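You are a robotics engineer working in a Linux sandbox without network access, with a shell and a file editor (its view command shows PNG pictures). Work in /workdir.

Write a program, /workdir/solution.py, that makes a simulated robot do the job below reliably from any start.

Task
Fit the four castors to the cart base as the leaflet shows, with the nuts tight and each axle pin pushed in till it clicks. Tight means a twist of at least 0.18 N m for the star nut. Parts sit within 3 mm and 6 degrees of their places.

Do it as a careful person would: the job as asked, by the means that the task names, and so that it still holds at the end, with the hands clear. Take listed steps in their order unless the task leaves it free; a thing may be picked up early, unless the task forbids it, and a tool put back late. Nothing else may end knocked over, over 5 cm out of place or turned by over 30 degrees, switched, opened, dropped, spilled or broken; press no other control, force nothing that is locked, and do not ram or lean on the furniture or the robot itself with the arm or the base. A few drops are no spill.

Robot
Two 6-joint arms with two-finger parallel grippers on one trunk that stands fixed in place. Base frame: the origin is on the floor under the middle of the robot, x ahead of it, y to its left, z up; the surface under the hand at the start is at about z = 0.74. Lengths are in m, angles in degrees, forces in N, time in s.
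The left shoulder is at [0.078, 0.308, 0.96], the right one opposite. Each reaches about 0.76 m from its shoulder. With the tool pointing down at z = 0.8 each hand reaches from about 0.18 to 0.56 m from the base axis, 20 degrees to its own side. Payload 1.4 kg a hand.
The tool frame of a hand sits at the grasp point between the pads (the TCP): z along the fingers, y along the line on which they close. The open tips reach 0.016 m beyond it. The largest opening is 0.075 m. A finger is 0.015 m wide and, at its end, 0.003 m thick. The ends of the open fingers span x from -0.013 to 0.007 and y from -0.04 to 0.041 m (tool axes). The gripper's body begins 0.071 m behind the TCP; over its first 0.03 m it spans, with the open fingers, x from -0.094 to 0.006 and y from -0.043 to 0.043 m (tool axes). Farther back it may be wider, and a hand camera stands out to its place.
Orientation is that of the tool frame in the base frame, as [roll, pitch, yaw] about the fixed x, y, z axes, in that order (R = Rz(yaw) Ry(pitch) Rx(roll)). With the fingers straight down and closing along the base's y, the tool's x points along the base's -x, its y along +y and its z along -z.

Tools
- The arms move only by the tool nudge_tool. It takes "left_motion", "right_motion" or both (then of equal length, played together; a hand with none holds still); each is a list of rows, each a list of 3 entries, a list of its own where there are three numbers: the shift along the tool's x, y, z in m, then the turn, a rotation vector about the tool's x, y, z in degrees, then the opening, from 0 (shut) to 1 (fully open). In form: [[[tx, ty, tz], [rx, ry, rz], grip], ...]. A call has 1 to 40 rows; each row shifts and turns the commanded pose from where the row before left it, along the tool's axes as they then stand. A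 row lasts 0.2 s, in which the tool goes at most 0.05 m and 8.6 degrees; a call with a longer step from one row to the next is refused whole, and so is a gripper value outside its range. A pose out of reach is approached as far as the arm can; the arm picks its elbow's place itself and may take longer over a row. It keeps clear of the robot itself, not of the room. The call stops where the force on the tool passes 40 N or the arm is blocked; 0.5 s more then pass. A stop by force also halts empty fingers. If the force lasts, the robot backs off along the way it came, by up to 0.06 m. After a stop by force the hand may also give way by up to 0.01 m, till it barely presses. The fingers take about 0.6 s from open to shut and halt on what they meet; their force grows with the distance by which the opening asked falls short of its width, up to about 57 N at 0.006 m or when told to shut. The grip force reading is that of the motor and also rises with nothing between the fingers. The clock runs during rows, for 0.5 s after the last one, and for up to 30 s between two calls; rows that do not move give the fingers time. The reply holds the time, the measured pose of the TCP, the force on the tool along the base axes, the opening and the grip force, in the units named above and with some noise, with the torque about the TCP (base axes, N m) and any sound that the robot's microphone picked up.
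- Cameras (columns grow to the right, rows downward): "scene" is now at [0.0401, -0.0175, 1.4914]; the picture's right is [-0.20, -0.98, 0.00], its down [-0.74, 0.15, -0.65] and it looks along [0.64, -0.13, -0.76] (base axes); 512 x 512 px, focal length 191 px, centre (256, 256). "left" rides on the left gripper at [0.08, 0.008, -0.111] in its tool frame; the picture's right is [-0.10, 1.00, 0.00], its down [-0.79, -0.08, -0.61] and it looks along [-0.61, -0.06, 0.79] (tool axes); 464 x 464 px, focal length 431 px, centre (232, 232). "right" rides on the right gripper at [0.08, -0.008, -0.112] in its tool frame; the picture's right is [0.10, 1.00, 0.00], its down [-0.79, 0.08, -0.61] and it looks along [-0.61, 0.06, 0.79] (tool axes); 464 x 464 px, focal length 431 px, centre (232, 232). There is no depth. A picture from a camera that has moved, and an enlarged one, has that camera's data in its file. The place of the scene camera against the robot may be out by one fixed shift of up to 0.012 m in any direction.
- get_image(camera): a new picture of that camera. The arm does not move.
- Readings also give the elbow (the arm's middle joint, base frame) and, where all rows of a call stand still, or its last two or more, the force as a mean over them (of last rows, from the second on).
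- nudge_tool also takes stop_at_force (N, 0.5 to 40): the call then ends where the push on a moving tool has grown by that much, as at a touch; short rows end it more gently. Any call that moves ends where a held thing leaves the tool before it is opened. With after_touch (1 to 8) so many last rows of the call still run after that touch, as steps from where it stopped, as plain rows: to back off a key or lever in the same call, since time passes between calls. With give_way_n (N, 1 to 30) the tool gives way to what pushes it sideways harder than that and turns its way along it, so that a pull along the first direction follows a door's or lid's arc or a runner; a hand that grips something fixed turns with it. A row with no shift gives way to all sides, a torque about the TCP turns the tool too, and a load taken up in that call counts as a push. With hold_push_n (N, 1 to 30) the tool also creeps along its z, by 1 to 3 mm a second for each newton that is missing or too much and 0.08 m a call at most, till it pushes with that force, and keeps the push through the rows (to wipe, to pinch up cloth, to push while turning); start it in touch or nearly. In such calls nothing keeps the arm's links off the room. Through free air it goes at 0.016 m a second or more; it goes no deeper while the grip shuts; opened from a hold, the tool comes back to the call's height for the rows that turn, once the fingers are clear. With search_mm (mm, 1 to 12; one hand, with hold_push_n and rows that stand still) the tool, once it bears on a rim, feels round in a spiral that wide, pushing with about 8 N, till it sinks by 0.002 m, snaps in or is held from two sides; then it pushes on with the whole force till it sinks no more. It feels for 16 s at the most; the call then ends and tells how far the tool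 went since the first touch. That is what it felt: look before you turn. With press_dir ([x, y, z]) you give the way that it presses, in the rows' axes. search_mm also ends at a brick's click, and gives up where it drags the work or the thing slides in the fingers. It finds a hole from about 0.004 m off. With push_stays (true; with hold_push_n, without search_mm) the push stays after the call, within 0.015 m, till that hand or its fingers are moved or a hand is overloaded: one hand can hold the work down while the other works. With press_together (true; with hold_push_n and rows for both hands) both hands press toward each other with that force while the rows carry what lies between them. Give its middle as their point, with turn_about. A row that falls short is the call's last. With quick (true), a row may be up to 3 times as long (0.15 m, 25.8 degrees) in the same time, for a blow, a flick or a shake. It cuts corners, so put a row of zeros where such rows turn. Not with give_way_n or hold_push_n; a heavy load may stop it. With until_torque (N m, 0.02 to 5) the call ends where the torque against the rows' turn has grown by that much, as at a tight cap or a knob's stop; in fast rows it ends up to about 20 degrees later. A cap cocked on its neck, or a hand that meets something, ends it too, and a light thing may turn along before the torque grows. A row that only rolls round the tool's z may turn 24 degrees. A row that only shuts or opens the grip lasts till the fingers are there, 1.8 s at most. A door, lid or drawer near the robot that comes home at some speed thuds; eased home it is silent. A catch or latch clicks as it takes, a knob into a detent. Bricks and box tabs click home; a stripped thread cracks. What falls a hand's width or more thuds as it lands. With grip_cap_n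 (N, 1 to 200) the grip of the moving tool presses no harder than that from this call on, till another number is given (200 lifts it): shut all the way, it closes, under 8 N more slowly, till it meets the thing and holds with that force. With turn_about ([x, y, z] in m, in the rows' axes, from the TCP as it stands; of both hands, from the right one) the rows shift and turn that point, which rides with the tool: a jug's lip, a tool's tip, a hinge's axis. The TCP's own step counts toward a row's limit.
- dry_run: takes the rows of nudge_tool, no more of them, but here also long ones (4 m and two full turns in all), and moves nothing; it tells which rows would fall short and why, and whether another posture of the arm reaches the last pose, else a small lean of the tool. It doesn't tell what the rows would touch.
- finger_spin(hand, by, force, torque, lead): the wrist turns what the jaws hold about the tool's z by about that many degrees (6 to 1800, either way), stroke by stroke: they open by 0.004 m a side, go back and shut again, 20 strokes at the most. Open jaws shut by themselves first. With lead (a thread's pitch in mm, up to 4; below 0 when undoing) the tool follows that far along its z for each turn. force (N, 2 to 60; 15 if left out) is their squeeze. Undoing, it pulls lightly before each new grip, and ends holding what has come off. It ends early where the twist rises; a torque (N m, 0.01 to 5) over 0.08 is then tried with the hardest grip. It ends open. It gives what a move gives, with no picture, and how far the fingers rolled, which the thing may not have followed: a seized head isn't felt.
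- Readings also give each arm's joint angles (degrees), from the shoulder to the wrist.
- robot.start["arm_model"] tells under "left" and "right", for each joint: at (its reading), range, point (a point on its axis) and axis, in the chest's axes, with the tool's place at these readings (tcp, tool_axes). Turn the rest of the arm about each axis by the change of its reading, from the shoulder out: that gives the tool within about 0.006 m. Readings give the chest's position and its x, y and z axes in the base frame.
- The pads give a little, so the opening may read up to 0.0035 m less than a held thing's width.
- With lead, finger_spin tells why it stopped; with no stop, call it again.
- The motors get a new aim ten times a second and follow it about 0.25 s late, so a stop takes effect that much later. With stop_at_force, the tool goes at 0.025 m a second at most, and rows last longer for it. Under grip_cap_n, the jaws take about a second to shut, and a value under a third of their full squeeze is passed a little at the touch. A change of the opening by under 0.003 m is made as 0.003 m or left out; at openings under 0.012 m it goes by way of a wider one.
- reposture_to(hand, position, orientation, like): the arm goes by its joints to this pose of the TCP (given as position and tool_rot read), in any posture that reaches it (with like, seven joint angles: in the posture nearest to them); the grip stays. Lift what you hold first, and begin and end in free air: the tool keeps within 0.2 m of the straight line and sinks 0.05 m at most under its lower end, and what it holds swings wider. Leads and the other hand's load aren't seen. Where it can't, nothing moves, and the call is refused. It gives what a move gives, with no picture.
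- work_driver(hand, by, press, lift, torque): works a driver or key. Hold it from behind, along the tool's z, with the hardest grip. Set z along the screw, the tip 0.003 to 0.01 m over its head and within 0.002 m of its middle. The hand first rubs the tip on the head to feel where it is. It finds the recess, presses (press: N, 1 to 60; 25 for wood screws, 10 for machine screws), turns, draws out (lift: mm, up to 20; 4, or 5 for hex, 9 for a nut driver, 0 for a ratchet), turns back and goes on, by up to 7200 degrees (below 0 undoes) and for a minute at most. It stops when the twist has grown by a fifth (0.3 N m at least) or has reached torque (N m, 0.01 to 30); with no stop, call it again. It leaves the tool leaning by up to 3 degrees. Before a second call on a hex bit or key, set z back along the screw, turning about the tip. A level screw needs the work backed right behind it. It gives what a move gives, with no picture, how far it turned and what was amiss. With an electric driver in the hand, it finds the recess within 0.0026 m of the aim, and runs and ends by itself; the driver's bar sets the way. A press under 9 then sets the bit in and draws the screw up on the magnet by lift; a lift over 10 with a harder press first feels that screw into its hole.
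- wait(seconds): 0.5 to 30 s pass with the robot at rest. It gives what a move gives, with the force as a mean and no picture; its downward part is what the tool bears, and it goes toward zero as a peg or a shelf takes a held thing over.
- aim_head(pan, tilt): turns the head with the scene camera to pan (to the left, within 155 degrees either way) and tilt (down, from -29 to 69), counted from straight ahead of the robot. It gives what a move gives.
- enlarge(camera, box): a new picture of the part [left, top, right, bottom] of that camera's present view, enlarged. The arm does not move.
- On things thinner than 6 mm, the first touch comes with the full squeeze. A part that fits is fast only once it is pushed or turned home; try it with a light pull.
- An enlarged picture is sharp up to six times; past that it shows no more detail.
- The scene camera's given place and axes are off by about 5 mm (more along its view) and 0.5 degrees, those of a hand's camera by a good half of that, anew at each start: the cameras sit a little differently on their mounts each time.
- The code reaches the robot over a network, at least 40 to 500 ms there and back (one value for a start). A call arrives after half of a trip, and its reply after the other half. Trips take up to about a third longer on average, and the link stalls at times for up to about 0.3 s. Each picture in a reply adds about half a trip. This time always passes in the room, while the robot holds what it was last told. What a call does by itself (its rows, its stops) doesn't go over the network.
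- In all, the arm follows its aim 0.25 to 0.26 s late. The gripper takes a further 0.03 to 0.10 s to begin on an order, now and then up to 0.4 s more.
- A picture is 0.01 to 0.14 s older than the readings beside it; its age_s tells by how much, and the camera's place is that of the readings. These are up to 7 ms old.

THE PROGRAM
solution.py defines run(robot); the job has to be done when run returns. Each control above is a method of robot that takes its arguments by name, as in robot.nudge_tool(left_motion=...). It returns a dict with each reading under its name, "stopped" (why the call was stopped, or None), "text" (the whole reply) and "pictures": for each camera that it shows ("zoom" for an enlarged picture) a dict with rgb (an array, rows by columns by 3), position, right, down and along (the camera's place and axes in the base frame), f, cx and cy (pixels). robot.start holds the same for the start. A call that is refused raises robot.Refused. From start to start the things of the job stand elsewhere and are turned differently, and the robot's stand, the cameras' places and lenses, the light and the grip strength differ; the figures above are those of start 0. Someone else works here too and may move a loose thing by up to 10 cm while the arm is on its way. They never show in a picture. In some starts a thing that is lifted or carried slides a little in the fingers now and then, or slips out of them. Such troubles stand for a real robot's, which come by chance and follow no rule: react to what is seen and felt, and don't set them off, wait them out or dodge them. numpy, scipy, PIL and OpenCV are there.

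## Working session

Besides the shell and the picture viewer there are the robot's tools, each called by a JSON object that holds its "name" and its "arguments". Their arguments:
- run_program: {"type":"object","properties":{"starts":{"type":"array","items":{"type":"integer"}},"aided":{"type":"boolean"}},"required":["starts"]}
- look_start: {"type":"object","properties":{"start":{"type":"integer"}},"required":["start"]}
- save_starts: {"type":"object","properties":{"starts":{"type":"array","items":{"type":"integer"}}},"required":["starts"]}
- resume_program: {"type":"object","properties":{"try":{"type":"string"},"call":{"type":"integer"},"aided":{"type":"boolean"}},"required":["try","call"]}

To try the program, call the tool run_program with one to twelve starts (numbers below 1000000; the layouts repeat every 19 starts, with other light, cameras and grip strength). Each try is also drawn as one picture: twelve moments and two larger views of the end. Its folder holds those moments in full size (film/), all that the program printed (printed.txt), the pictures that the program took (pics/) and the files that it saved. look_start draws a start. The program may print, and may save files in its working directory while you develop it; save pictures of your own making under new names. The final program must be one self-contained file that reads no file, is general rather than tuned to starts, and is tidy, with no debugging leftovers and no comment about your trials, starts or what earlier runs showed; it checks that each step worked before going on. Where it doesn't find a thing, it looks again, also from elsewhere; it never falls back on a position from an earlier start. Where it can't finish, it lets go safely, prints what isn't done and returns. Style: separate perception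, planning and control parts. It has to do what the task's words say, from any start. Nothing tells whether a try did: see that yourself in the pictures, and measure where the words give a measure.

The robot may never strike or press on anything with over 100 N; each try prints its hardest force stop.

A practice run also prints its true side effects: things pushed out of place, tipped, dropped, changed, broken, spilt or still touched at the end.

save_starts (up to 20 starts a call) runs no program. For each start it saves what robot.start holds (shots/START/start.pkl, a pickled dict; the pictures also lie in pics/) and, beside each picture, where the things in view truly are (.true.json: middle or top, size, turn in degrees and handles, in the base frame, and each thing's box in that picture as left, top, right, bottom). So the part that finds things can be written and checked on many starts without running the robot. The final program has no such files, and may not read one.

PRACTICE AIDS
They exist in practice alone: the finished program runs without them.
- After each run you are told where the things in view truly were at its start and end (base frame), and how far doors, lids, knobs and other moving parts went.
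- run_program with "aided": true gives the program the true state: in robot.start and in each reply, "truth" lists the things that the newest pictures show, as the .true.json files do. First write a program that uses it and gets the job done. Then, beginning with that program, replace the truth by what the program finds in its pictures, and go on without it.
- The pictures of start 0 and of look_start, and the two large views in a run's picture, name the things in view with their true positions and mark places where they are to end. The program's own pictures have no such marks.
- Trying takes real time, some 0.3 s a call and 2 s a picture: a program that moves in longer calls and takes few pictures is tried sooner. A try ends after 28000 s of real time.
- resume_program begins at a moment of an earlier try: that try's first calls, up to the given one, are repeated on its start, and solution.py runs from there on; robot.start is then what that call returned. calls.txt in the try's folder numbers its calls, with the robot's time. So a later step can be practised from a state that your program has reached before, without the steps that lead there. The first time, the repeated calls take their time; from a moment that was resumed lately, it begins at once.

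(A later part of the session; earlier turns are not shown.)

View /workdir/pics/m.png

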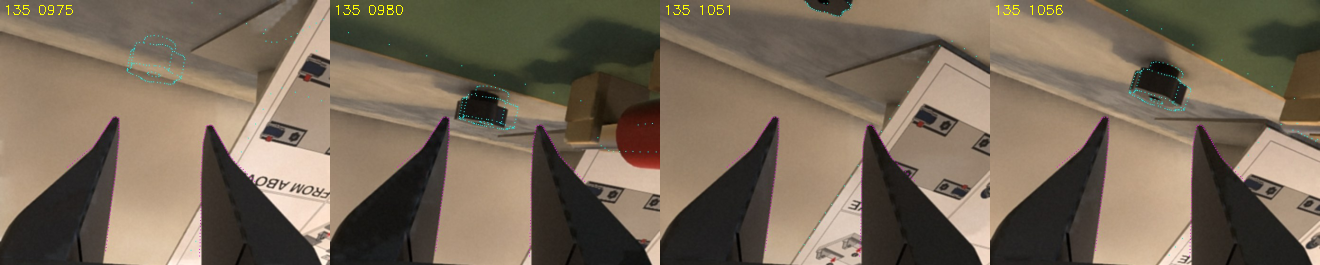

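```bash
cd /workdir; sed -n 95,463p src/p5_plan.py
```

```text
GRIPS = dict(
    pad=[Grip((x, 0, 5), (0, 1, 0), 3.5, tilt, 50, abs(tilt - 10) / 30 + abs(x) / 60)
         for x in (0, -20, 20) for tilt in (-10, 0, 10, 20, 30, 40)],
    fork=[Grip((x, 0, 16), (0, -1, 0), 7, tilt, 28.2, abs(tilt) / 30, (8, 14, 20) if tilt <= 0 else (), 19)
          for x, tilt in ((9.5, -20), (9, -10), (6.5, 0), (4, 10))]
    + [Grip((25, -1.6, 35), (0, side, 0), 8, tilt, 31.4, 1.5 + abs(tilt - 15) / 30, (8, 14, 20))
       for side in (1, -1) for tilt in (0, 15, 30)],
    nut=[Grip((0, 0, 11), (0, 1, 0), 6.5, tilt, 26.5, abs(tilt) / 25, (8, 15)) for tilt in (-30, -15, 0, 15, 25, 35, 42, 50)],
    wheel=[Grip((0, 0, 0), (1, 0, 0), 9, tilt, 53.8, abs(tilt - 15) / 30) for tilt in (-45, -15, 0, 15, 25, 35, 45)],
    pin=[Grip((-7.3, 0, 0), (0, side, 0), 3.7, tilt, 14, abs(tilt - 10) / 30)
         for side in (1, -1) for tilt in (-40, -15, 0, 10, 20, 30, 40, 50)])
PINCHES = dict(   # where a part can be pinched however it lies: place, axis, width and the opening to come with
    pad=[((0, 0, 4), 1, 50, 70), ((0, 0, 4), 2, 8, 36)],
    fork=[((25, -1.6, 35), 1, 31.4, 54), ((-30, 0, 2), 1, 36, 54), ((-30, 0, 2), 2, 3.8, 30)],
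    nut=[((0, 0, 11), 1, 26.5, 42), ((0, 0, 8), 2, 16, 42)],
    wheel=[((0, 0, 0), 0, 53.8, 74), ((0, 0, 0), 1, 20, 60)],
    pin=[((-7, 0, 0), 1, 14, 32)])
PIN_PROUD, NUT_PROUD = 10 * MM, 6.4 * MM   # pins and nuts are let go this far from home, then squeezed in or run down
GATES = dict(   # how far from where it is let go a part first meets what it goes onto
    pad=STUD_TOP * MM - BASE_TOP, fork=(STUD_TOP - PAD_THICK) * MM - BASE_TOP, wheel=36 * MM,
    nut=(STUD_TOP - PAD_THICK - PLATE_THICK) * MM - BASE_TOP - NUT_PROUD, pin=PIN_SHAFT * MM - PIN_PROUD)
RUN_UP = 26 * MM                           # the joints' friction settles over this much of a straight approach
NUT_TURNS = [Grip((0, 0, 11), (0, 1, 0), 3.5, tilt, 26.5, abs(tilt - 15) / 15) for tilt in (0, 8, 15, 22, 30)]
SQUEEZES = [Grip(AXLE + (0, (CHEEK + PIN_HEAD - CATCH) / 2, 0), (0, side, 0), 7, tilt, 58, abs(tilt - 10) / 30)
            for side in (1, -1) for tilt in (-15, 0, 10, 20, 30, 40)]
PEG_GRIPS = {(x, y): [Grip((x * PEG[0], y * PEG[1], PEG_TOP - 5), (y, 0, 0), 4.5, tilt, 5.8, abs(tilt - 20) / 30)
                      for tilt in (10, 20, 30)] for x in (1, -1) for y in (1, -1)}


ATTITUDES = hanging(0, np.arange(-42, 55, 6)[:, None] * DEG, np.arange(-45, 46, 15) * DEG).reshape(-1, 3, 3)
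SETTLES = dict(pad=25, fork=45, nut=22, wheel=8, pin=25)   # let go within so many degrees of upright, a part ends upright


def tipped(kind, ups, rest=UPRIGHT):
    """By how many degrees a part is off one of its rests, given the way up in its own axes."""
    return np.arccos((ups @ (rest @ likenesses(kind, 72)[:, :3, :3])[:, 2].T).max(-1).clip(-1, 1)) / DEG


def settling(kind, ups):
    """The cost of letting a part go with these ways up: by how far it has to fall, and how it then lies."""
    rests = [R for R, _, _ in ALL_RESTS[kind] if kind != "wheel" or R[2, 1] in (0, 1)]
    return np.min([3 * (tipped(kind, ups, R) / (25 if k else SETTLES[kind])) ** 2 + tipped(kind, R[2]) / 9 + 3 * (k > 0)
                   for k, R in enumerate(rests)], 0)


def way_out(T):
    """The direction nearest to straight up in which open fingers leave what lies between them."""
    up = UP - T[..., 2, 1, None] * T[..., :3, 1]
    return up / np.linalg.norm(up, axis=-1, keepdims=True)


def backed(T, distance, direction=None):
    return pose(T[..., :3, :3], T[..., :3, 3] + distance * (way_out(T) if direction is None else np.asarray(direction)))


def way_in(site):
    """The direction from which a part comes to its site."""
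    return -site.T[:3, 0] if site.kind == "pin" else UP


def release_pose(site):
    return backed(site.T, dict(pin=PIN_PROUD, nut=NUT_PROUD).get(site.kind, 0), way_in(site))


# ---------------------------------------------------------------- planning: which hand takes a part where

class Pick:
    """How a part is taken up: the hand, the grip, and the tool's pose in the part's axes before and after it closes."""

    def __init__(self, hand, grip, before, after):
        self.hand, self.grip, self.before, self.after = hand, grip, before, after


class Drop:
    """Where a held part goes next, with the tool's pose in its axes there; final if that is its site."""

    def __init__(self, goal, tool, final=False):
        self.goal, self.tool, self.final = goal, tool, final

    def tool_pose(self, part, place):
        """The tool's pose at which the held part is at a place, as near to the planned pose as may be."""
        return nearest_like(part.kind, place, place @ self.tool @ part.local) @ inv(part.local)


class Planner:
    CARRY = 6.   # the cost of one more carry

    def __init__(self, world):
        self.world, self.failures = world, Counter()

    def cloud(self, hand, gap):
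        """Points on a hand and its camera, in the tool's axes."""
        return np.r_[HAND_POINTS + np.outer(HAND_SIDES, (0, gap / 2, 0)), apply(self.world.cameras[hand].local, CAMERA_POINTS)]

    def strain(self, hand, poses, rise=.03):
        """How awkward tool poses are for an arm, there and a little higher; infinite if out of reach."""
        tool = self.world.tools[hand]
        wrist = apply(poses, -tool.chain.TCP - (0, 0, tool.chain.WRIST))[..., 1] - self.world.board.T[1, 3]
        total = np.where(np.abs(wrist) < WALL - .04, 0, np.inf)
        for height, share in ((0, 1.), (rise, .5)):
            q = tool.chain.inverse(backed(poses, height, UP)) - tool.offset
            slack = tool.chain.slack(q) / DEG
            total = total + np.where(slack > 3 * share, share * (np.maximum(14 - slack, 0) / 8) ** 2, np.inf)
        across = -np.sign(tool.chain.root[1]) * q[..., 0] / DEG   # reaching across, the arm comes near the trunk
        total = total + np.where(across < 68, (np.maximum(across - 56, 0) / 8) ** 2, np.inf)
        return total + (np.maximum(50 * DEG - q[..., 2], 0) / (30 * DEG)) ** 2 + (q[..., 4] / (45 * DEG)) ** 2

    def rate(self, hand, poses, gap, terrain):
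        """The cost of having the tool at each of the poses, with the fingers open by the gap."""
        cost = np.full(poses.shape[:-2], np.inf)
        steep = (poses[..., 2, 2] < -.45) & (np.abs(poses[..., 2, 1]) < .8)
        cost[steep] = self.strain(hand, poses[steep]) + 2 * poses[steep][:, 2, 1] ** 2
        cloud = self.cloud(hand, gap)
        for margin, penalty in ((1.5 * MM, np.inf), (4.5 * MM, 1.5), (9 * MM, .5)):
            left = np.isfinite(cost)
            cost[left] += np.where(terrain.headroom(poses[left], cloud, margin) > .7 * MM, 0, penalty)
        return cost

    def options(self, kind, grips, hands, places, terrain, extra=lambda *_: 0):
        """For each hand, grip and pose of the part: the least cost, and the tool's pose in the part's axes."""
        likes = likenesses(kind, 72 if len(places) == 1 else 24)
        costs = np.zeros((len(hands), len(grips), len(places)))
        tools = np.zeros(costs.shape + (4, 4))
        for (h, hand), (g, grip) in product(enumerate(hands), enumerate(grips)):
            poses = np.array(places)[:, None] @ likes @ grip.T
            cost = self.rate(hand, poses, grip.opening, terrain) + extra(hand, grip, poses)
            costs[h, g], tools[h, g] = cost.min(1) + grip.cost / 2, likes[cost.argmin(1)] @ grip.T
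        return costs, tools

    def arrivals(self, site, grips, hands, terrain):
        def extra(hand, grip, poses):
            failed = self.failures[site, hand, grip.key]
            if site.kind == "pin":
                return failed + self.rate(hand, backed(poses, GATES["pin"] + RUN_UP, way_in(site)), grip.width, terrain) / 3
            return failed + np.where(poses[..., 2, 2] < -.8, 0, self.CARRY)

        return self.options(site.kind, grips, hands, [release_pose(site)], terrain, extra)

    def free_places(self, part, axes, terrain):
        """Poses with the given axes in which a part can be put down, on the base or on the board."""
        world = self.world
        spots = [apply(world.base.T, (x, y, 0)) for x, y in ((0, 0), (-.04, 0), (.04, 0), (0, .05), (0, -.05), (0, .1), (0, -.1))]
        spots += world.grid((-.13, -.07, 0), (-.39, -.35, .26, .36))
        places = np.concatenate([world.lying(part.kind, axes, spot) for spot in spots])
        places = places[np.ptp(world.support(apply(places, part.shape.corners[::2])), axis=1) < MM]
        return places[terrain.headroom(places, part.shape.rows[::3, :3], 12 * MM) > -1.5 * MM]

    def onward(self, stops, site, terrain):
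        """The cost of getting a part from each of the stopovers to a site."""
        between = self.options(site.kind, GRIPS[site.kind], HANDS, stops, terrain)[0]
        end = self.arrivals(site, GRIPS[site.kind], HANDS, terrain)[0]
        to_go = np.full(len(stops), np.inf)
        for _ in range(3):
            rest = np.minimum(end, (between + to_go).min(2, keepdims=True))
            to_go = self.CARRY + (between + rest).min((0, 1))
        return to_go

    def carries(self, part, site, grips, hands, terrain, so_far=0., direct=True):
        """For each hand, grip and place to leave a part, its site first: the cost to the site, the tool's pose; and the places."""
        places = [release_pose(site)]
        costs, tools = self.arrivals(site, grips, hands, terrain)
        costs = costs + so_far + (0 if direct else np.inf)
        if costs.min() > self.CARRY:
            period = dict(nut=15, pad=180, wheel=180).get(part.kind, 360)
            stops = list(self.free_places(part, turn("z", np.arange(0, period, 15) * DEG), terrain))
            if stops:
                here, there = self.options(part.kind, grips, hands, stops, terrain)
                costs = np.concatenate([costs, so_far + here + self.onward(stops, site, terrain)], 2)
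                places, tools = places + stops, np.concatenate([tools, there], 2)
        return costs, tools, places

    def pick(self, part, site, without=()):
        """How to take up a part for the cheapest way to a site; None if there is none."""
        terrain, grips, likes = Terrain(self.world, [part, *without]), GRIPS[part.kind], likenesses(part.kind, 72)
        costs, picks = np.zeros((len(HANDS), len(grips), 1)), {}
        for (h, hand), (g, grip) in product(enumerate(HANDS), enumerate(grips)):
            tools = np.array([likes @ lean @ grip.T for lean, _ in grip.leant])
            cost = self.rate(hand, part.T @ tools, grip.opening, terrain) + [[extra] for _, extra in grip.leant]
            at = np.unravel_index(cost.argmin(), cost.shape)
            costs[h, g] = cost[at] + grip.cost / 2 + self.failures[part, grip.key]
            picks[h, g] = Pick(hand, grip, tools[at], likes[at[1]] @ grip.T)
        if costs.min() < 2 * self.CARRY:
            total = self.carries(part, site, grips, HANDS, terrain, costs)[0]
            if np.isfinite(total.min()):
                h, g, _ = np.unravel_index(total.argmin(), total.shape)
                DEBUG("pick", part.kind, part.middle, site.corner, "start %.1f total %.1f" % (costs[h, g, 0], total.min()), HANDS[h], "grip", g, grips[g].tilt, _)
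                return picks[h, g]

    def grab(self, part, without=()):
        """How to take up a part anyhow, so that it can be laid down better; None if it is out of reach."""
        terrain, best = Terrain(self.world, without), (np.inf, None)
        spins, tilts = pose(turn("z", np.arange(72) * 5 * DEG)), [*range(-30, 45, 8), 45, 48, 51, 54]
        awkward = 4 * (ATTITUDES[:, 2, 2] + 1) + 4 * ATTITUDES[:, 2, 1] ** 2
        for (centre, axis, width, opening), tilt, reach, short in product(PINCHES[part.kind], tilts, (3, 6.5), (0, 4)):
            grip = Grip((-short, 0, 0), (0, 1, 0), reach, tilt, width, 0, (7, 14), opening - width)
            about, axes = shift(*apply(part.T, np.array(centre) * MM)), (part.T @ likenesses(part.kind, 72))[:, :3, axis]
            poses = np.array([about @ spins @ lean @ grip.T for lean, _ in grip.leant])
            along = poses[..., :3, 1] @ axes.T
            askew = np.arccos(np.abs(along).max(-1).clip(max=1)) / DEG
            square = askew < 32
            ups = np.einsum("nij,kj->nki", (inv(part.T) @ poses[square])[:, :3, :3], ATTITUDES[:, 2])
            outlook = (settling(part.kind, ups) + awkward).min(1)
            for hand in HANDS:
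                cost = np.full(askew.shape, np.inf)
                cost[square] = self.rate(hand, poses[square], grip.opening, terrain) + outlook
                cost += (askew / 12) ** 2 + abs(tilt - 10) / 15 + short / 4 + (6.5 - reach) / 3 + self.failures[part, grip.key]
                at = np.unravel_index(cost.argmin(), cost.shape)
                if cost[at] < best[0]:
                    k = np.abs(along[at]).argmax()
                    squared = about @ pose(exp_rot(np.cross(axes[k] * np.sign(along[at][k]), poses[at][:3, 1]))) @ inv(about) @ part.T
                    grip.gaps = np.array([.6 * width, opening - 6]) * MM
                    best = cost[at], Pick(hand, grip, inv(part.T) @ poses[at], inv(squared) @ poses[at])
        DEBUG("grab", part.kind, part.middle, "%.1f" % best[0], best[1] and (best[1].hand, best[1].grip.tilt, best[1].grip.width))
        return best[1]

    def drop(self, part, site, hand, grip, direct):
        """The next place of a held part on its cheapest way to a site; None if there is none."""
        costs, tools, places = self.carries(part, site, [grip.as_held(part)], [hand], Terrain(self.world), direct=direct)
        n = costs.argmin()
        DEBUG("drop", part.kind, "%.1f" % costs.min(), n, places[n][:2, 3])
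        return Drop(places[n], tools[0, 0, n], n == 0) if np.isfinite(costs.min()) else None

    def unload(self, part, hand, grip):
        """A free place for a held part, in a pose in which it stays put and is as near upright as may be."""
        terrain, best = Terrain(self.world), (np.inf, None)
        attitudes, lifts = ATTITUDES @ part.local[:3, :3], np.array([0, 6, 15])[:, None] * MM
        for least, axes in sorted(zip(settling(part.kind, attitudes[:, 2]), attitudes), key=lambda a: a[0]):
            if least < best[0]:
                places = backed(self.free_places(part, turn("z", np.arange(0, 360, 30) * DEG) @ axes, terrain), lifts[..., None], UP)
                cost = least + self.rate(hand, places @ inv(part.local), grip.opening, terrain) + lifts / MM
                if cost.size and cost.min() < best[0]:
                    best = cost.min(), places[np.unravel_index(cost.argmin(), cost.shape)]
        if best[1] is None:
            raise Trouble("there is no place to put the %s down" % part.kind)
        DEBUG("unload %.1f" % best[0], best[1][:3, 3], tipped(part.kind, best[1][2, :3]), (best[1] @ inv(part.local))[2, :3])
        return Drop(best[1], inv(part.local))

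    def blocker(self, part):
        """How to take up a loose neighbour without which a part could be taken: the neighbour and the pick, or None."""
        loose = [p for p in self.world.loose() if p is not part and np.linalg.norm(p.middle - part.middle) < .22]
        loose.sort(key=lambda p: np.linalg.norm(p.middle - part.middle))
        for group in [g for count in (1, 2) for g in combinations(loose[:4], count)] + [loose]:
            if self.grab(part, group) or self.stretch(part, group):
                return next(((p, pick) for p in sorted(group, key=lambda p: p.middle[0]) for pick in [self.grab(p)] if pick), None)

    def arc(self, site):
        """The hand and grip that turn a nut best, and the nut's first and last heading in a clockwise stroke."""
        terrain, best = Terrain(self.world, [site.part]), (np.inf,)
        angles = -np.arange(72) * 10 * DEG
        for hand, grip in product(HANDS, NUT_TURNS):
            poses = site.T @ pose(turn("z", angles)) @ grip.T
            cost = np.maximum(*(self.rate(hand, backed(poses, up, UP), grip.opening, terrain) for up in (-2 * MM, NUT_PROUD)))
            for first, steps in product(range(36), range(4, 19)):
                run = cost[first:first + steps + 3]
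                total = 54 / steps + run.mean() + run.max() / 2 + grip.cost
                best = (total, hand, grip, angles[first], angles[first + steps]) if total < best[0] else best
        if not np.isfinite(best[0]):
            raise Trouble("no hand can turn the nut")
        DEBUG("arc %.1f" % best[0], best[1], best[2].tilt, np.array(best[3:]) / DEG)
        return best[1:]

    def choose(self, T, grips, hands=HANDS, without=()):
        """The best of the hands, and the best of the grips on a thing at T."""
        terrain, local = Terrain(self.world, without), np.array([grip.T for grip in grips])
        costs = np.array([self.rate(hand, T @ local, grips[0].opening, terrain) + [grip.cost for grip in grips] for hand in hands])
        if not np.isfinite(costs.min()):
            raise Trouble("no hand reaches there")
        h, g = np.unravel_index(costs.argmin(), costs.shape)
        return hands[h], grips[g]

    def base_handles(self):
        """A grip for each hand on the near peg at its side of the base."""
        base = self.world.base
        places = {corner: apply(base.T, np.r_[PEG * corner, 0] * MM) for corner in PEG_GRIPS}
        return dict(self.choose(base.T, PEG_GRIPS[min(places, key=lambda c: places[c][0] - side * places[c][1])], [hand])
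                    for hand, side in zip(HANDS, (1, -1)))

    def free_run(self, part, outward, terrain):
        """How far a part can slide against a direction."""
        free = terrain.headroom(backed(part.T, -np.arange(1, 16)[:, None] * .01, outward), part.shape.rows[::3, :3], 3 * MM) > -2 * MM
        return .01 * np.argmin(np.r_[free, False])

    def sweep(self, part):
        """How to rake a part nearer with the open fingertips: the hand, the gap, their pose behind it, and the way they go."""
        world, best, gap = self.world, (np.inf,), dict(pad=40, nut=12).get(part.kind, 20) * MM
        terrain, others = Terrain(world), Terrain(world, [part])
        middle = np.r_[part.middle[:2], max(world.support(part.middle), world.board.T[2, 3]) + 2 * MM]
        for hand, aside in product(HANDS, np.arange(-30, 31, 10) * DEG):
            azimuth = heading(middle - world.tools[hand].chain.root) + aside
            outward, tilts, beyond = turn("z", azimuth)[:, 0], np.arange(10, 53, 3)[:, None] * DEG, np.arange(0, .08, .003)
            length, R = self.free_run(part, outward, others), hanging(azimuth, tilts)
            poses = pose(R, middle + beyond[:, None] * outward - R @ FINGERTIP)
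            cost = self.rate(hand, poses, gap, terrain) + 3 * tilts + 20 * beyond + 2 * abs(aside) - 40 * min(length, .1)
            at = np.unravel_index(cost.argmin(), cost.shape)
            if length > .015 and cost[at] < best[0]:
                best = cost[at], hand, gap, poses[at], -outward * (length + .004)
        return best[1:]

    def stretch(self, part, without=()):
        """As sweep, for a part that is too far for that: the shut fingers are rolled on their side and laid on it."""
        world, best = self.world, (np.inf,)
        terrain, others = Terrain(world, without), Terrain(world, [part, *without])
        ridges = np.array([(6, side * np.interp(-z, -FINGER[:, 0], FINGER[:, 4]), z) for z in range(-24, 17, 2) for side in (1, -1)]) * MM
        asides, tilts, rolls, beyond = (grid.ravel() for grid in np.meshgrid(
            np.arange(-24, 25, 6) * DEG, np.arange(52, 75, 2) * DEG, np.array([-90, -70, -50, 50, 70, 90]) * DEG, np.arange(0, .03, .002)))
        for hand in HANDS:
            tool, cloud = world.tools[hand], self.cloud(hand, 0)
            radial = heading(part.middle - tool.chain.root)
            outward, R = turn("z", radial)[:, 0], hanging(radial + asides, tilts) @ turn("z", rolls)
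            poses = pose(R, part.middle + beyond[:, None] * outward - R @ FINGERTIP)
            poses = backed(poses, -terrain.headroom(poses, ridges, 0)[:, None] - 4 * MM, UP)
            slack = tool.chain.slack(tool.chain.inverse(backed(poses, .01, UP)) - tool.offset) / DEG
            clear = [others.headroom(backed(poses, -back, outward), cloud, 4 * MM) > MM for back in np.arange(0, .075, .01)]
            length = np.minimum(.01 * (np.cumprod(clear, 0).sum(0) - 1), self.free_run(part, outward, others))
            cost = 2 * tilts + 2 * np.abs(asides) + ((.024 - beyond) / .008) ** 2 + np.maximum(8 - slack, 0) / 4 - 60 * length
            at = np.where((slack > -4) & (length > .015), cost, np.inf).argmin()
            if slack[at] > -4 and length[at] > .015 and cost[at] < best[0]:
                best = cost[at], hand, 0., poses[at], -outward * length[at]
                DEBUG("stretch %.1f" % cost[at], hand, np.array([asides[at], tilts[at], rolls[at]]) / DEG, beyond[at], length[at], slack[at])
        return best[1:]

    def vantage(self, point, part=None, nearest=.18):
        """A hand, and a pose for it from which its camera has a clear view of a point or of a part there.

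        Each further look at the same place tends to be from elsewhere."""
        world, terrain, choices, distances = self.world, Terrain(self.world), [], np.arange(nearest, .39, .04)
        for hand, aside, tilt in product(HANDS, (0, -25, 25, -50, 50), (-30, -15, 0, 15, 28)):
            mount, key = world.cameras[hand].local, (*np.round(point[:2] / .08), hand, np.sign(aside), tilt)
            R = hanging(heading(point - world.tools[hand].chain.root) + aside * DEG, tilt * DEG)
            sight = R @ mount[:3, :3] @ (0, -.2, 1)
            poses = pose(R, point - np.outer(distances, sight) - R @ mount[:3, 3])
            cost = self.rate(hand, backed(poses, -.02, UP), .07, terrain) + 20 * distances + abs(aside) / 50 + abs(tilt) / 30
            choices.append((cost.min() + 5 * bool(world.held(hand)) + self.failures[key], key, hand, poses[cost.argmin()]))
        choices = [c for c in sorted(choices, key=lambda c: c[0])[:10] if np.isfinite(c[0])]
        if not choices:
            raise Trouble("no hand can look there")
        _, key, hand, goal = min(choices, key=lambda c: c[0] - (8 * world.share_in_sight(*c[2:], part) if part else 0))
        self.failures[key] += 1
        return hand, goal

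    def base_cost(self, T):
        """How hard the worst stud of a base at T is to reach with an upright tool, through a quarter turn."""
        studs = apply(T, block((STUD[0], -STUD[0]), (STUD[1], -STUD[1]), (STUD_TOP,)) * MM)
        poses = pose(hanging(np.arange(-180, 180, 15) * DEG)[None], studs[:, None])
        return np.min([np.sort(self.strain(hand, poses, .02), 1)[:, 2] for hand in HANDS], 0).clip(max=50).max()

    def base_goal(self):
        """A pose for the base from which the hands reach all four corners, with its near studs over the board."""
        world, base = self.world, self.world.base
        terrain = Terrain(world, [base] + [p for p in world.parts if p.parent is not world.board])
        now = inv(world.board.T) @ base.T
        rim, best = base.shape.rows[base.shape.rows[:, 2] < 2 * MM, :3], []
        for x in np.arange(STUD[0] * MM - BOARD_HALF[0] + .002, now[0, 3] + .02, .01):
            for y in now[1, 3] + np.arange(-.06, .061, .01):
                T = nearest_like("base", world.board.T @ shift(x, y), base.T)
                if terrain.headroom(T, rim, 14 * MM) > -2 * MM:
                    best.append((self.base_cost(T) + 15 * abs(y - now[1, 3]) + 5 * abs(x - now[0, 3]), T))
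        return min(best, key=lambda b: b[0])[1] if best else base.T

    def way(self, hand, goal, gap, clear=.035):
        """Tool poses from where a hand is to the goal, passing over everything with what it holds."""
        tool, held = self.world.tools[hand], self.world.held(hand)
        cloud = np.r_[self.cloud(hand, gap), apply(held.local, held.shape.rows[::2, :3])] if held else self.cloud(hand, gap)
        poses = tool.chain.between(tool.T, goal, np.linspace(0, 1, 41))
        needed = poses[:, 2, 3] + clear - np.maximum(Terrain(self.world).headroom(poses, cloud, .016), -.1)
        along = np.r_[0, np.cumsum(np.linalg.norm(np.diff(poses[:, :2, 3], axis=0), axis=1) + .002)]
        poses[:, 2, 3] = np.maximum(poses[:, 2, 3], (needed - .35 * np.abs(along - along[:, None])).max(1))
        return poses
```

```bash
cd /workdir; for d in runs/02[678]_start*; do s=${d#runs/}; n=${s#*start}; echo "== $s L$((n%19))"; grep -E "grab nut|stretch |gripped nut|TROUBLE|pick nut" $d/log.txt | awk '{printf "%s;", $0}' | sed -e 's/\[[0-9]*\] //g' -e 's/pick nut[^;]*;gripped nut gap [0-9.]* short [-0-9.]*;//g' -e 's/TROUBLE the/T:/g' -e "s/'//g" | grep -o -E "(grab nut|stretch)[^;]*;(gripped[^;]*;|T[^;]*;)*" | cut -c1-150 | head -14; done 2>/dev/null | cut -c1-170 | head -150
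```

```text
== 026_start10 L10
grab nut [ 0.55 -0.13  0.76] 6.3 (right, 10, 0.0265) [25.51  3.    6.5   0.  ];gripped nut gap 15.6 short 1.3;T: fingers did not get hold of the nut [
grab nut [ 0.55 -0.12  0.76] 12.1 (right, 10, 0.016) [6.13 1.   6.5  0.  ];gripped nut gap 15.6 short 0.3;
grab nut [ 0.47 -0.21  0.76] 6.3 (right, 26, 0.0265) [9.8 2.  6.5 0. ];gripped nut gap 28.1 short 1.3;
grab nut [ 0.42 -0.06  0.76] 18.0 (right, 42, 0.0265) [0.43 0.   3.   0.  ];gripped nut gap 23.7 short -0.3;
== 026_start104 L9
grab nut [ 0.69 -0.38  0.75] 12.5 (right, 42, 0.0265) [17.38  2.    6.5   0.  ];T: nut is no longer where it was [([0.416, -0.395, 0.757], 0), ([0.4, 
grab nut [ 0.69 -0.38  0.75] 12.4 (right, 42, 0.0265) [17.13  2.    6.5   0.  ];gripped nut gap 25.1 short 1.2;
grab nut [ 0.44 -0.38  0.76] 5.1 (right, 34, 0.0265) [6.84 1.   6.5  0.  ];TROUBLE things look different from near by [([0.416, -0.395, 0.757], 0), ([
grab nut [ 0.44 -0.38  0.76] 4.9 (right, 18, 0.0265) [3.34 0.   6.5  0.  ];gripped nut gap 27.4 short 0.0;TROUBLE things look different from near by [
== 026_start105 L10
grab nut [ 0.43 -0.37  0.76] 17.2 (right, 42, 0.0265) [7.  2.  6.5 0. ];gripped nut gap 24.1 short 1.8;TROUBLE a pin is nowhere to be seen [([0.547, -
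== 026_start108 L13
grab nut [ 0.6  -0.19  0.76] 20.9 (right, 45, 0.0265) [0.81 1.   3.   4.  ];T: nut is no longer where it was [([0.404, -0.456, 0.757], 0), ([0.331, -0
grab nut [ 0.47 -0.21  0.76] 12.1 (right, 2, 0.016) [9.6 2.  6.5 0. ];gripped nut gap 15.6 short -1.2;
== 026_start109 L14
grab nut [ 0.64 -0.38  0.77] 3.9 (right, 42, 0.0265) [0.51 4.   6.5  0.  ];T: nut is no longer where it was [([0.411, -0.504, 0.748], 0), ([0.537, -0.
grab nut [ 0.39 -0.31  0.76] 11.0 (right, 10, 0.016) [16.28  3.    6.5   0.  ];gripped nut gap 15.7 short 0.5;
stretch 0.2 right [-12.  52.  70.] 0.014 0.06 34.39179245884058;
stretch 1.1 right [-12.  56.  90.] 0.018000000000000002 0.03 20.037214492280185;
stretch 1.2 right [-6. 52. 90.] 0.016 0.03 25.13883282797874;
stretch -0.2 right [-12.  52.  70.] 0.018000000000000002 0.05 32.589510243377006;
stretch 7.1 right [-6. 52. 70.] 0.004 0.02 25.316363284650297;TROUBLE no pin can be got at [([0.504, -0.189, 0.756], 91)];TROUBLE no pin can be got at
== 026_start111 L16
grab nut [ 0.5  -0.44  0.75] 5.6 (right, -14, 0.0265) [1.37 0.   6.5  0.  ];gripped nut gap 27.4 short 2.3;
grab nut [ 0.52 -0.44  0.75] 8.1 (right, -6, 0.0265) [10.91  4.    6.5   0.  ];gripped nut gap 27.4 short 2.0;
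grab nut [ 0.4  -0.16  0.76] 9.8 (right, -6, 0.0265) [15.79  1.    6.5   0.  ];gripped nut gap 28.8 short 1.9;
== 026_start112 L17
== 026_start114 L0
grab nut [ 0.7  -0.33  0.75] inf None [];
grab nut [ 0.7  -0.33  0.75] 16.2 (right, 54, 0.0265) [19.42  0.    3.    0.  ];
grab nut [ 0.7  -0.33  0.75] 16.3 (right, 54, 0.0265) [19.17  0.    3.    0.  ];gripped nut gap 28.5 short 2.0;
grab nut [ 0.48 -0.36  0.76] 12.2 (right, 10, 0.016) [15.91  3.    3.    0.  ];
grab nut [ 0.48 -0.36  0.76] 14.2 (right, 10, 0.016) [10.83  1.    3.    4.  ];
grab nut [ 0.49 -0.36  0.76] 14.3 (right, -6, 0.0265) [28.24  2.    3.    0.  ];
grab nut [ 0.49 -0.36  0.76] 8.4 (right, -6, 0.0265) [6.19 3.   3.   0.  ];
grab nut [ 0.48 -0.36  0.76] 7.5 (right, 45, 0.0265) [7.44 3.   3.   0.  ];
grab nut [ 0.49 -0.44  0.76] 7.2 (right, -14, 0.0265) [2.85 3.   6.5  0.  ];gripped nut gap 23.9 short 1.0;T: fingers did not get hold of the pin [([0
== 026_start116 L2
grab nut [ 0.77 -0.24  0.75] inf None [];
stretch -0.4 right [ 0. 56. 90.] 0.024 0.04 7.7944771449851125;T: hand was stopped on its way [([0.434, -0.364, 0.757], 0), ([0.52, -0.401, 0.748], 0)
grab nut [ 0.77 -0.24  0.75] inf None [];
stretch -0.4 right [ 0. 56. 90.] 0.024 0.04 7.7944771449851125;TROUBLE things look different from near by [([0.434, -0.364, 0.757], 0), ([0.52, -0.401
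grab nut [ 0.78 -0.24  0.75] inf None [];
stretch 0.6 right [ 6. 64. 90.] 0.018000000000000002 0.04 10.772485960548774;
grab nut [ 0.4  -0.38  0.75] 16.0 (right, 18, 0.0265) [6.9 0.  6.5 0. ];gripped nut gap 23.8 short -0.3;TROUBLE a pin is nowhere to be seen [([0.573, 
== 026_start118 L4
== 026_start119 L5
grab nut [ 0.75 -0.42  0.75] 9.0 (right, 51, 0.0265) [7.15 2.   6.5  4.  ];gripped nut gap 23.8 short -0.7;T: fingers did not get hold of the pin [([0
stretch 7.8 right [24. 56. 50.] 0.004 0.02 33.20538178112616;
stretch 7.7 right [24. 52. 50.] 0.004 0.02 35.907368282804846;TROUBLE no pin can be got at [([0.446, -0.378, 0.756], 91)];TROUBLE no pin can be got at
== 026_start14 L14
grab nut [ 0.53 -0.43  0.76] 18.0 (right, 42, 0.0265) [0.38 0.   3.   0.  ];gripped nut gap 26.8 short -0.7;
grab nut [ 0.49 -0.21  0.76] 19.4 (right, 26, 0.0265) [1.24 0.   3.   0.  ];
grab nut [ 0.49 -0.21  0.76] 19.4 (right, 26, 0.0265) [1.38 0.   3.   0.  ];
== 027_start122 L8
== 027_start123 L9
grab nut [ 0.69 -0.39  0.75] 12.4 (right, 42, 0.0265) [17.06  2.    6.5   0.  ];gripped nut gap 41.8 short 7.3;T: fingers did not get hold of the nut;
grab nut [ 0.69 -0.39  0.75] 13.3 (right, 48, 0.0265) [5.71 2.   6.5  0.  ];gripped nut gap 27.2 short -1.1;T: hand was stopped on its way;T: wheel sl
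== 027_start124 L10
== 027_start125 L11
== 027_start126 L12
stretch -2.4 left [  0.  52. -50.] 0.024 0.07 9.664007370608074;T: fork is no longer where it was;T: fingers did not get hold of the fork;T: fork is n
stretch -2.4 left [  0.  52. -70.] 0.024 0.07 8.316345213178316;TROUBLE no fork can be got at;T: fingers did not get hold of the fork;TROUBLE things l
== 027_start127 L13
== 027_start128 L14
== 027_start129 L15
== 027_start130 L16
grab nut [ 0.5  -0.44  0.75] 4.9 (right, 42, 0.0265) [2.04 0.   6.5  0.  ];gripped nut gap 27.2 short 0.3;T: nut was not in sight;T: nut was not in si
grab nut [0.34 0.08 0.79] 18.1 (right, 48, 0.0265) [0.11 0.   3.   0.  ];gripped nut gap 23.6 short 0.3;
grab nut [ 0.39 -0.33  0.76] 4.6 (right, 34, 0.0265) [1.18 4.   6.5  0.  ];gripped nut gap 26.4 short 0.8;T: pin is no longer where it was;
== 027_start131 L17
== 027_start132 L18
grab nut [ 0.32 -0.32  0.75] 1.6 (right, 10, 0.0265) [1.88 2.   6.5  0.  ];gripped nut gap 26.5 short -0.2;
== 027_start133 L0
grab nut [ 0.7  -0.32  0.75] inf None [];
grab nut [ 0.7  -0.32  0.75] 16.7 (right, 54, 0.0265) [11.11  1.    3.    4.  ];
grab nut [ 0.7  -0.32  0.75] 16.8 (right, 54, 0.0265) [10.71  1.    3.    4.  ];gripped nut gap 0.0 short -0.5;T: fingers did not get hold of the nut;
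grab nut [ 0.45 -0.    0.8 ] 3.3 (right, 10, 0.0265) [6.36 4.   6.5  0.  ];gripped nut gap 0.0 short -3.1;T: fingers did not get hold of the nut;
grab nut [0.47 0.03 0.79] 12.7 (left, 26, 0.0265) [3.46 1.   6.5  4.  ];
grab nut [0.45 0.04 0.8 ] 12.2 (left, 34, 0.0265) [1.47 1.   6.5  0.  ];gripped nut gap 0.0 short -1.6;T: fingers did not get hold of the nut;
grab nut [0.46 0.05 0.79] 11.7 (left, 54, 0.0265) [1.03 1.   6.5  0.  ];gripped nut gap 0.0 short 0.6;T: fingers did not get hold of the nut;T: nut is
grab nut [ 0.47 -0.04  0.79] 9.6 (right, 45, 0.0265) [1.84 2.   6.5  0.  ];T: nut is no longer where it was;
grab nut [ 0.49 -0.05  0.79] 4.8 (left, 42, 0.0265) [1.41 0.   3.   0.  ];T: nut is no longer where it was;T: fingers did not get hold of the nut;
== 028_start134 L1
== 028_start135 L2
grab nut [ 0.77 -0.23  0.75] 10.1 (right, 54, 0.0265);gripped nut gap 0.0 short 2.3;T: fingers did not get hold of the nut;T: nut is no longer where i
grab nut [ 0.77 -0.23  0.75] 13.4 (right, 54, 0.0265);T: nut is no longer where it was;T: hand was stopped on its way;
grab nut [ 0.77 -0.23  0.75] 13.4 (right, 54, 0.0265);T: nut is no longer where it was;
grab nut [ 0.75 -0.13  0.75] 19.1 (right, 54, 0.0265);gripped nut gap 41.8 short 7.4;T: fingers did not get hold of the nut;
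grab nut [ 0.81 -0.21  0.75] inf None;
stretch 5.1 right [-18.  70.  90.] 0.012 0.02 3.923693245891489;T: nut is no longer where it was;
grab nut [ 0.75 -0.13  0.75] 25.8 (right, 54, 0.0265);T: nut is no longer where it was;
grab nut [ 0.77 -0.23  0.75] 14.3 (right, 54, 0.0265);gripped nut gap 0.0 short 1.4;T: fingers did not get hold of the nut;
grab nut [ 0.78 -0.23  0.75] inf None;
stretch -0.2 right [ 0. 58. 90.] 0.018000000000000002 0.05 7.292626662811657;TROUBLE things look different from near by;
grab nut [ 0.78 -0.22  0.74] inf None;
stretch 0.4 right [ 18.  64. -50.] 0.02 0.05 6.982155068947544;T: nut is no longer where it was;
grab nut [ 0.78 -0.23  0.75] inf None;
stretch 0.1 right [ 0. 58. 90.] 0.016 0.05 7.888649992213376;T: nut is no longer where it was;T: hand was stopped as it rose;
== 028_start136 L3
== 028_start137 L4
grab nut [ 0.75 -0.28  0.75] 6.6 (right, 51, 0.0265);gripped nut gap 23.6 short 0.2;
== 028_start138 L5
grab nut [ 0.75 -0.41  0.75] 10.4 (right, 51, 0.0265);gripped nut gap 23.6 short -0.1;T: fingers did not get hold of the pin;T: fingers did not get ho
== 028_start139 L6
== 028_start140 L7
== 028_start141 L8
== 028_start142 L9
grab nut [ 0.69 -0.39  0.75] 10.6 (right, 42, 0.0265);T: nut is no longer where it was;
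grab nut [ 0.69 -0.39  0.75] 12.3 (right, 42, 0.0265);gripped nut gap 23.8 short 1.5;
== 028_start143 L10
grab nut [ 0.68 -0.34  0.76] 12.6 (right, 42, 0.0265);T: nut is no longer where it was;
grab nut [ 0.68 -0.34  0.76] 12.7 (right, 42, 0.0265);
grab nut [ 0.68 -0.33  0.76] 6.0 (right, 34, 0.0265);gripped nut gap 23.5 short -3.1;T: fingers did not get hold of the pin;T: fingers did not get hol
== 028_start144 L11
== 028_start145 L12
```

```bash
cd /workdir; ls runs/028_start135 | grep state | tr '\n' ' '; cat dev/main.py; cat dev/dbg.py | head -70; sed -n 1,60p src/p3_vision.py | head -5; grep -n "class Tool" -A48 src/p3_vision.py
```

```text
state_0047.pkl state_0096.pkl state_0137.pkl state_0194.pkl state_0240.pkl state_0288.pkl state_0327.pkl state_0366.pkl state_0441.pkl state_0590.pkl state_0741.pkl state_0970.pkl state_1106.pkl import traceback
def CHECKPOINT(job):
    r=job.world.robot;job.world.robot=None
    for a in job.arms.values(): a.robot=None
    try: open('state_%04d.pkl'%r.n,'wb').write(dumps(job))
    except Exception as e: DEBUG('nocheck',e)
    job.world.robot=r
    for a in job.arms.values(): a.robot=r
import io,types
class PK(pickle.Pickler):
    def persistent_id(s,o):
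        if isinstance(o,type) and globals().get(o.__name__) is o and o.__module__==Job.__module__: return ('c',o.__name__)
        if isinstance(o,Shape):
            for k,v in SHAPES.items():
                if v is o: return ('s',k)
            return ('f',int(np.sign(o.centre[1])))
class UP_(pickle.Unpickler):
    def persistent_load(s,p): return globals()[p[1]] if p[0]=='c' else SHAPES[p[1]] if p[0]=='s' else finger_shape(p[1])
def dumps(o):
    if o.world.wide is not None: o.world.wide.maps={};o.world.wide.rgb=None;o.world.wide.slopes=None
    o.world.preview.rgb=None
    f=io.BytesIO();PK(f).dump(o);return f.getvalue()
def restore(path,robot):
    job=UP_(open(path,'rb')).load();job.world.robot=robot
    for a in job.arms.values(): a.robot=robot
    return job
def SUMMARY(job):
    return ' '.join(k+':'+''.join('+' if s.done else '-' for s in job.world.sites if s.kind==k) for k in STEPS)
_adv=Job.advance;_last=[None]
def _advance(job,site):
    if site is not _last[0]:
        _last[0]=site;DEBUG('=====',site.kind,site.corner,site.T[:2,3]);CHECKPOINT(job)
        if site.kind not in KINDS: raise SystemError('kinds done')
    return _adv(job,site)
def run(robot):
    robot=Rec(robot);LOG[:]=[open('log.txt','w'),robot];Job.advance=_advance
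    try:
        if STATE:
            robot.n=int(STATE[-8:-4]);job=restore(STATE,robot)
        else:
            job=Job(robot);job.prepare()
        try: job.assemble()
        except Trouble as t: DEBUG('FAILED',t);print('FAILED',t)
        CHECKPOINT(job);job.stand_down()
    except Exception:
        DEBUG(traceback.format_exc());print(traceback.format_exc()[-200:])
    print(SUMMARY(job),'effort',sum(job.effort.values()),robot.n,'calls %.0f s'%(time.time()-robot.t0))


# ---- development only
import os
LOG=[None]
def DEBUG(*a):
    if LOG[0] is None: print(*a)
    else: print('[%d]'%LOG[1].n,*a,file=LOG[0],flush=True)
def SHOW(W,view,scores,blockers,focus):
    DEBUG('look',' '.join('%s%s:%.2f'%(t.kind,'*'*(t is focus),s) for t,s in scores.items()))
    if LOG[0] is None: return
    found=Fit(view,[b for b in blockers if b.kind not in('cradle','rest') and not b.lost],blockers).edges()
    im=cv2.resize(np.clip(view.rgb*1.4,0,255).astype(np.uint8),None,fx=1.5,fy=1.5,interpolation=cv2.INTER_CUBIC)[:560]
    for t,e in found.items():
        for u,v in (e[:,3:5]*1.5).astype(int): im[max(0,v-1):v+1,max(0,u-1):u+1]=(255,0,255) if t is focus or t.parent in W.tools.values() else (0,255,255)
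    os.makedirs('fits',exist_ok=True);cv2.imwrite('fits/%04d.jpg'%LOG[1].n,im[...,::-1],[1,88])

def HEARD(r):
    t=[l for l in r['text'].split('\n') if not l.startswith(('time:','left_','right_','chest','head pan','left joints','right joints','stops so far'))]
    if t or r['stopped']: DEBUG('HEARD',r['stopped'],t)

TRUTH={}
TNAMES=dict(base='cart base',pad='bumper pad',fork='castor fork',wheel='castor wheel',pin='axle pin',nut='star nut')
def TRUE(part,site):
    "true middle of the part from the true middle of what carries its site, less the believed one (base axes, mm)"
    tr=TRUTH.get('t')
    if not tr: return ''
    def err(t):
        c=[x for x in tr if x['name']==TNAMES[t.kind]]
        if not c: return np.full(3,np.nan)
        e=[np.array(x['centre'])-t.middle for x in c];return min(e,key=np.linalg.norm)
    return 'true-belief %s'%np.round((err(part)-err(site.parent))/MM,1)


# ---------------------------------------------------------------- perception: what is believed

class Belief:
71:class Tool:
72-    """Where a gripper truly is: the read joint angles plus fixed offsets and a part that wanders with posture."""
73-    OFFSET = np.array([1.5, 2, 2, 3, 3, 3]) * DEG
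74-    WANDER = np.array([.2, .3, .3, .5, .4, .4]) * DEG
75-
76-    def __init__(self, belief, chain, T):
77-        self.belief, self.chain, self.q = belief, chain, chain.inverse(T)
78-        self.fixed, self.wandering = belief.claim(6), belief.claim(6)
79-        belief.reset(self.fixed, self.OFFSET)
80-        belief.reset(self.wandering, self.WANDER)
81-        self.seen_at, self.cache = self.q, (None, None)
82-
83-    @property
84-    def offset(self):
85-        return self.belief.x[self.fixed] + self.belief.x[self.wandering]
86-
87-    @property
88-    def T(self):
89-        q = self.q + self.offset
90-        if self.cache[0] != q.tobytes():
91-            self.cache = q.tobytes(), self.chain.forward(q)
92-        return self.cache[1]
93-
94-    @property
95-    def strange(self):
96-        """Whether the fixed offsets are still all but unknown."""
97-        return np.sqrt(self.belief.P[self.fixed, self.fixed] / self.OFFSET ** 2).mean() > .6
98-
99-    def twists(self):
100-        J = self.chain.jacobian(self.q + self.offset)
101-        J[:3] += np.cross(self.T[:3, 3], J[3:].T).T
102-        S = np.zeros((6, len(self.belief.x)))
103-        S[:, self.fixed] = S[:, self.wandering] = J
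104-        return S
105-
106-    def drift(self):
107-        """Forgets the wandering part by as much as the posture has changed since the last picture."""
108-        kept = np.exp(-np.linalg.norm(self.q - self.seen_at) / 1.5 - .02)
109-        self.belief.x[self.wandering] *= kept
110-        self.belief.P[self.wandering] *= kept
111-        self.belief.P[:, self.wandering] *= kept
112-        self.belief.loosen(self.wandering, self.WANDER * np.sqrt(1 - kept ** 2))
113-        self.seen_at = self.q
114-
115-
116-# ---------------------------------------------------------------- perception: pictures
117-
118-def camera_pose(picture):
119-    axes = np.array([picture["right"], picture["down"], picture["along"]]).T
```

```bash
cd /workdir; grep -n "^class Fit" -A175 src/p3_vision.py
```

```text
254:class Fit:
255-    """Corrects the belief until the edges of the given things lie on those of one picture."""
256-    NOISE = 1.2
257-    DIRECTIONS = lathe([(1, 0)], sides=12)[:6, :2]
258-
259-    def __init__(self, view, things, blockers):
260-        self.view, self.things, self.blockers = view, things, blockers
261-        self.belief = view.camera.belief
262-        self.prior = self.belief.x.copy()
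263-        self.scores, self.counts, self.weakest, self.information = {}, {}, {}, None
264-
265-    def edges(self, things=None):
266-        """The visible edge points of each thing."""
267-        view, eye = self.view, self.view.camera.T[:3, 3]
268-        poses = {b: b.T for b in self.blockers + self.things}
269-        rays = {b: apply(T, b.shape.centre) - eye for b, T in poses.items()}
270-        cones = {b: (r / np.linalg.norm(r), np.arcsin(min(1, b.shape.radius / np.linalg.norm(r)))) for b, r in rays.items()}
271-
272-        def overlap(a, b):
273-            return np.arccos(np.clip(a[0] @ b[0], -1, 1)) < a[1] + b[1]
274-
275-        field = view.camera.T[:3, :3] @ np.r_[(view.limit / 2 - view.centre) / view.f, 1]
276-        field = field / np.linalg.norm(field), np.arctan(np.linalg.norm(view.limit) / 2 / view.f)
277-        found = {}
278-        for thing in things or self.things:
279-            if overlap(cones[thing], field):
280-                others = [(b.shape, inv(poses[b]), (.8 if b.kind == "finger" else -.3) * MM) for b in self.blockers
281-                          if b is not thing and overlap(cones[b], cones[thing])]
282-                edges = view.edges(thing.shape, poses[thing], others, swell=self.belief.x[thing.swell])
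283-                if len(edges) > 3:
284-                    found[thing] = edges
285-        return found
286-
287-    def share(self, thing):
288-        """How much of a thing's outline is in the picture and not hidden."""
289-        return len(self.edges([thing]).get(thing, ())) / max(1, len(self.view.edges(thing.shape, thing.T, clip=False)))
290-
291-    def jacobian(self, found):
292-        """Change of each edge point's pixel along its normal with each number of the belief."""
293-        C, camera = self.view.camera.T, self.view.camera.twists()
294-        blocks = []
295-        for thing, edges in found.items():
296-            Y, n = apply(inv(C), edges[:, :3]), edges[:, 5:7]
297-            g = (self.view.f / Y[:, 2:] * np.c_[n, -(n * Y[:, :2]).sum(1) / Y[:, 2]]) @ C[:3, :3].T
298-            blocks.append(np.c_[g, np.cross(edges[:, :3], g)] @ (thing.twists() - camera))
299-            blocks[-1][:, thing.swell[0]] = (g * (edges[:, :3] - thing.middle)).sum(1)
300-        return np.concatenate(blocks)
301-
302-    def solve(self, J, distance, weight, scale):
303-        used = np.flatnonzero(np.abs(J).max(0) > 1e-6)
304-        J, P = J[:, used], self.belief.P
305-        target = distance + J @ (self.belief.x - self.prior)[used]
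306-        error = distance
307-        for _ in range(3):
308-            w = weight / (1 + (error / scale) ** 2) ** 2 / self.NOISE ** 2
309-            H = J.T @ (J * w[:, None])
310-            A = np.eye(len(used)) + H @ P[np.ix_(used, used)]
311-            change = P[:, used] @ np.linalg.solve(A, J.T @ (w * target))
312-            error = target - J @ change[used]
313-        self.belief.x[:] = self.prior + change
314-        self.information = used, A, H
315-        return error
316-
317-    def doubt(self, found):
318-        """Typical uncertainty, in pixels, of where these edges lie."""
319-        J = self.jacobian(found)
320-        return np.sqrt(((J @ self.belief.P) * J).sum(1).mean())
321-
322-    def jumps(self, found, span, peaks=1):
323-        """Slides and rolls the given edges over the picture as one; gives the beliefs with which they fit best."""
324-        edges = np.concatenate(list(found.values()))
325-        offset = edges[:, 3:5] - edges[:, 3:5].mean(0)
326-        grid = np.arange(-2, 3) if span > 24 else np.arange(-1, 2)
327-        trials, moves, beliefs = [], [], []
328-        for roll, zoom in product(grid * 1.5 * DEG, grid * .02):
329-            move = zoom * offset + roll * offset[:, ::-1] * (-1, 1)
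330-            trial = edges.copy()
331-            trial[:, 3:5] += move
332-            trials += [(score, move + slid) for score, slid in self.view.slide(trial, span, 150, min(peaks, 2))]
333-        for _, move in sorted(trials, key=lambda t: -t[0]):
334-            if len(moves) < peaks and all(np.abs(move - other).mean() > 5 for other in moves):
335-                moves.append(move)
336-                self.solve(self.jacobian(found), (move * edges[:, 5:7]).sum(1), edges[:, 8], 1e3)
337-                beliefs.append(self.belief.x.copy())
338-                self.undo()
339-        return beliefs
340-
341-    def lock(self, span=12):
342-        """Finds the edges as far off as the belief allows; the greater the doubt, the more starts are tried."""
343-        found = self.edges()
344-        doubt = self.doubt(found) if found else 0
345-        if doubt < 2:
346-            return self.refine()
347-        starts, ends = self.jumps(found, span + 3 * doubt, 1 if doubt < 8 else 4), []
348-        for start in starts if len(starts) > 1 else []:
349-            self.belief.x[:] = start
350-            self.refine((16, 12, 9, 7, 5, 3))
351-            ends.append((sum(score * self.counts[t] for t, score in self.scores.items()), self.belief.x.copy()))
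352-        self.belief.x[:] = max(ends, key=lambda e: e[0])[1] if ends else starts[0]
353-        self.refine()
354-
355-    def refine(self, reaches=(7, 5, 4, 3, 2, 2)):
356-        self.scores, self.counts = {}, {}
357-        for reach in reaches:
358-            found = self.edges()
359-            if not found:
360-                return
361-            edges = np.concatenate(list(found.values()))
362-            distance, clear = self.view.match(edges, reach)
363-            error = self.solve(self.jacobian(found), distance, clear * edges[:, 8], .35 * reach + .2)
364-        hits = clear * np.exp(-.5 * (error / .8) ** 2)
365-        ends = np.cumsum([len(e) for e in found.values()])[:-1]
366-        self.counts = {t: e[:, 8].sum() for t, e in found.items()}
367-        for (thing, edges), hit in zip(found.items(), np.split(hits, ends)):
368-            self.scores[thing] = np.average(hit, weights=edges[:, 8])
369-            self.weakest[thing] = np.average(hit * (self.DIRECTIONS @ edges[:, 5:7].T) ** 4, 1, edges[:, 8]).min()
370-
371-    def doubtless(self, thing):
372-        """How little a fit can be chance, from 0 to 1: most of the thing is seen, and edges of every direction fit."""
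373-        return min(1, self.counts.get(thing, 0) / (.7 * thing.shape.usual_count)) * min(1, .35 + 9 * self.weakest.get(thing, 0))
374-
375-    def keep(self):
376-        if self.information:
377-            (used, A, H), P = self.information, self.belief.P
378-            P -= P[:, used] @ np.linalg.solve(A, H) @ P[used]
379-            P[:] = (P + P.T) / 2
380-
381-    def undo(self):
382-        self.belief.x[:] = self.prior
383-        self.information = None
```

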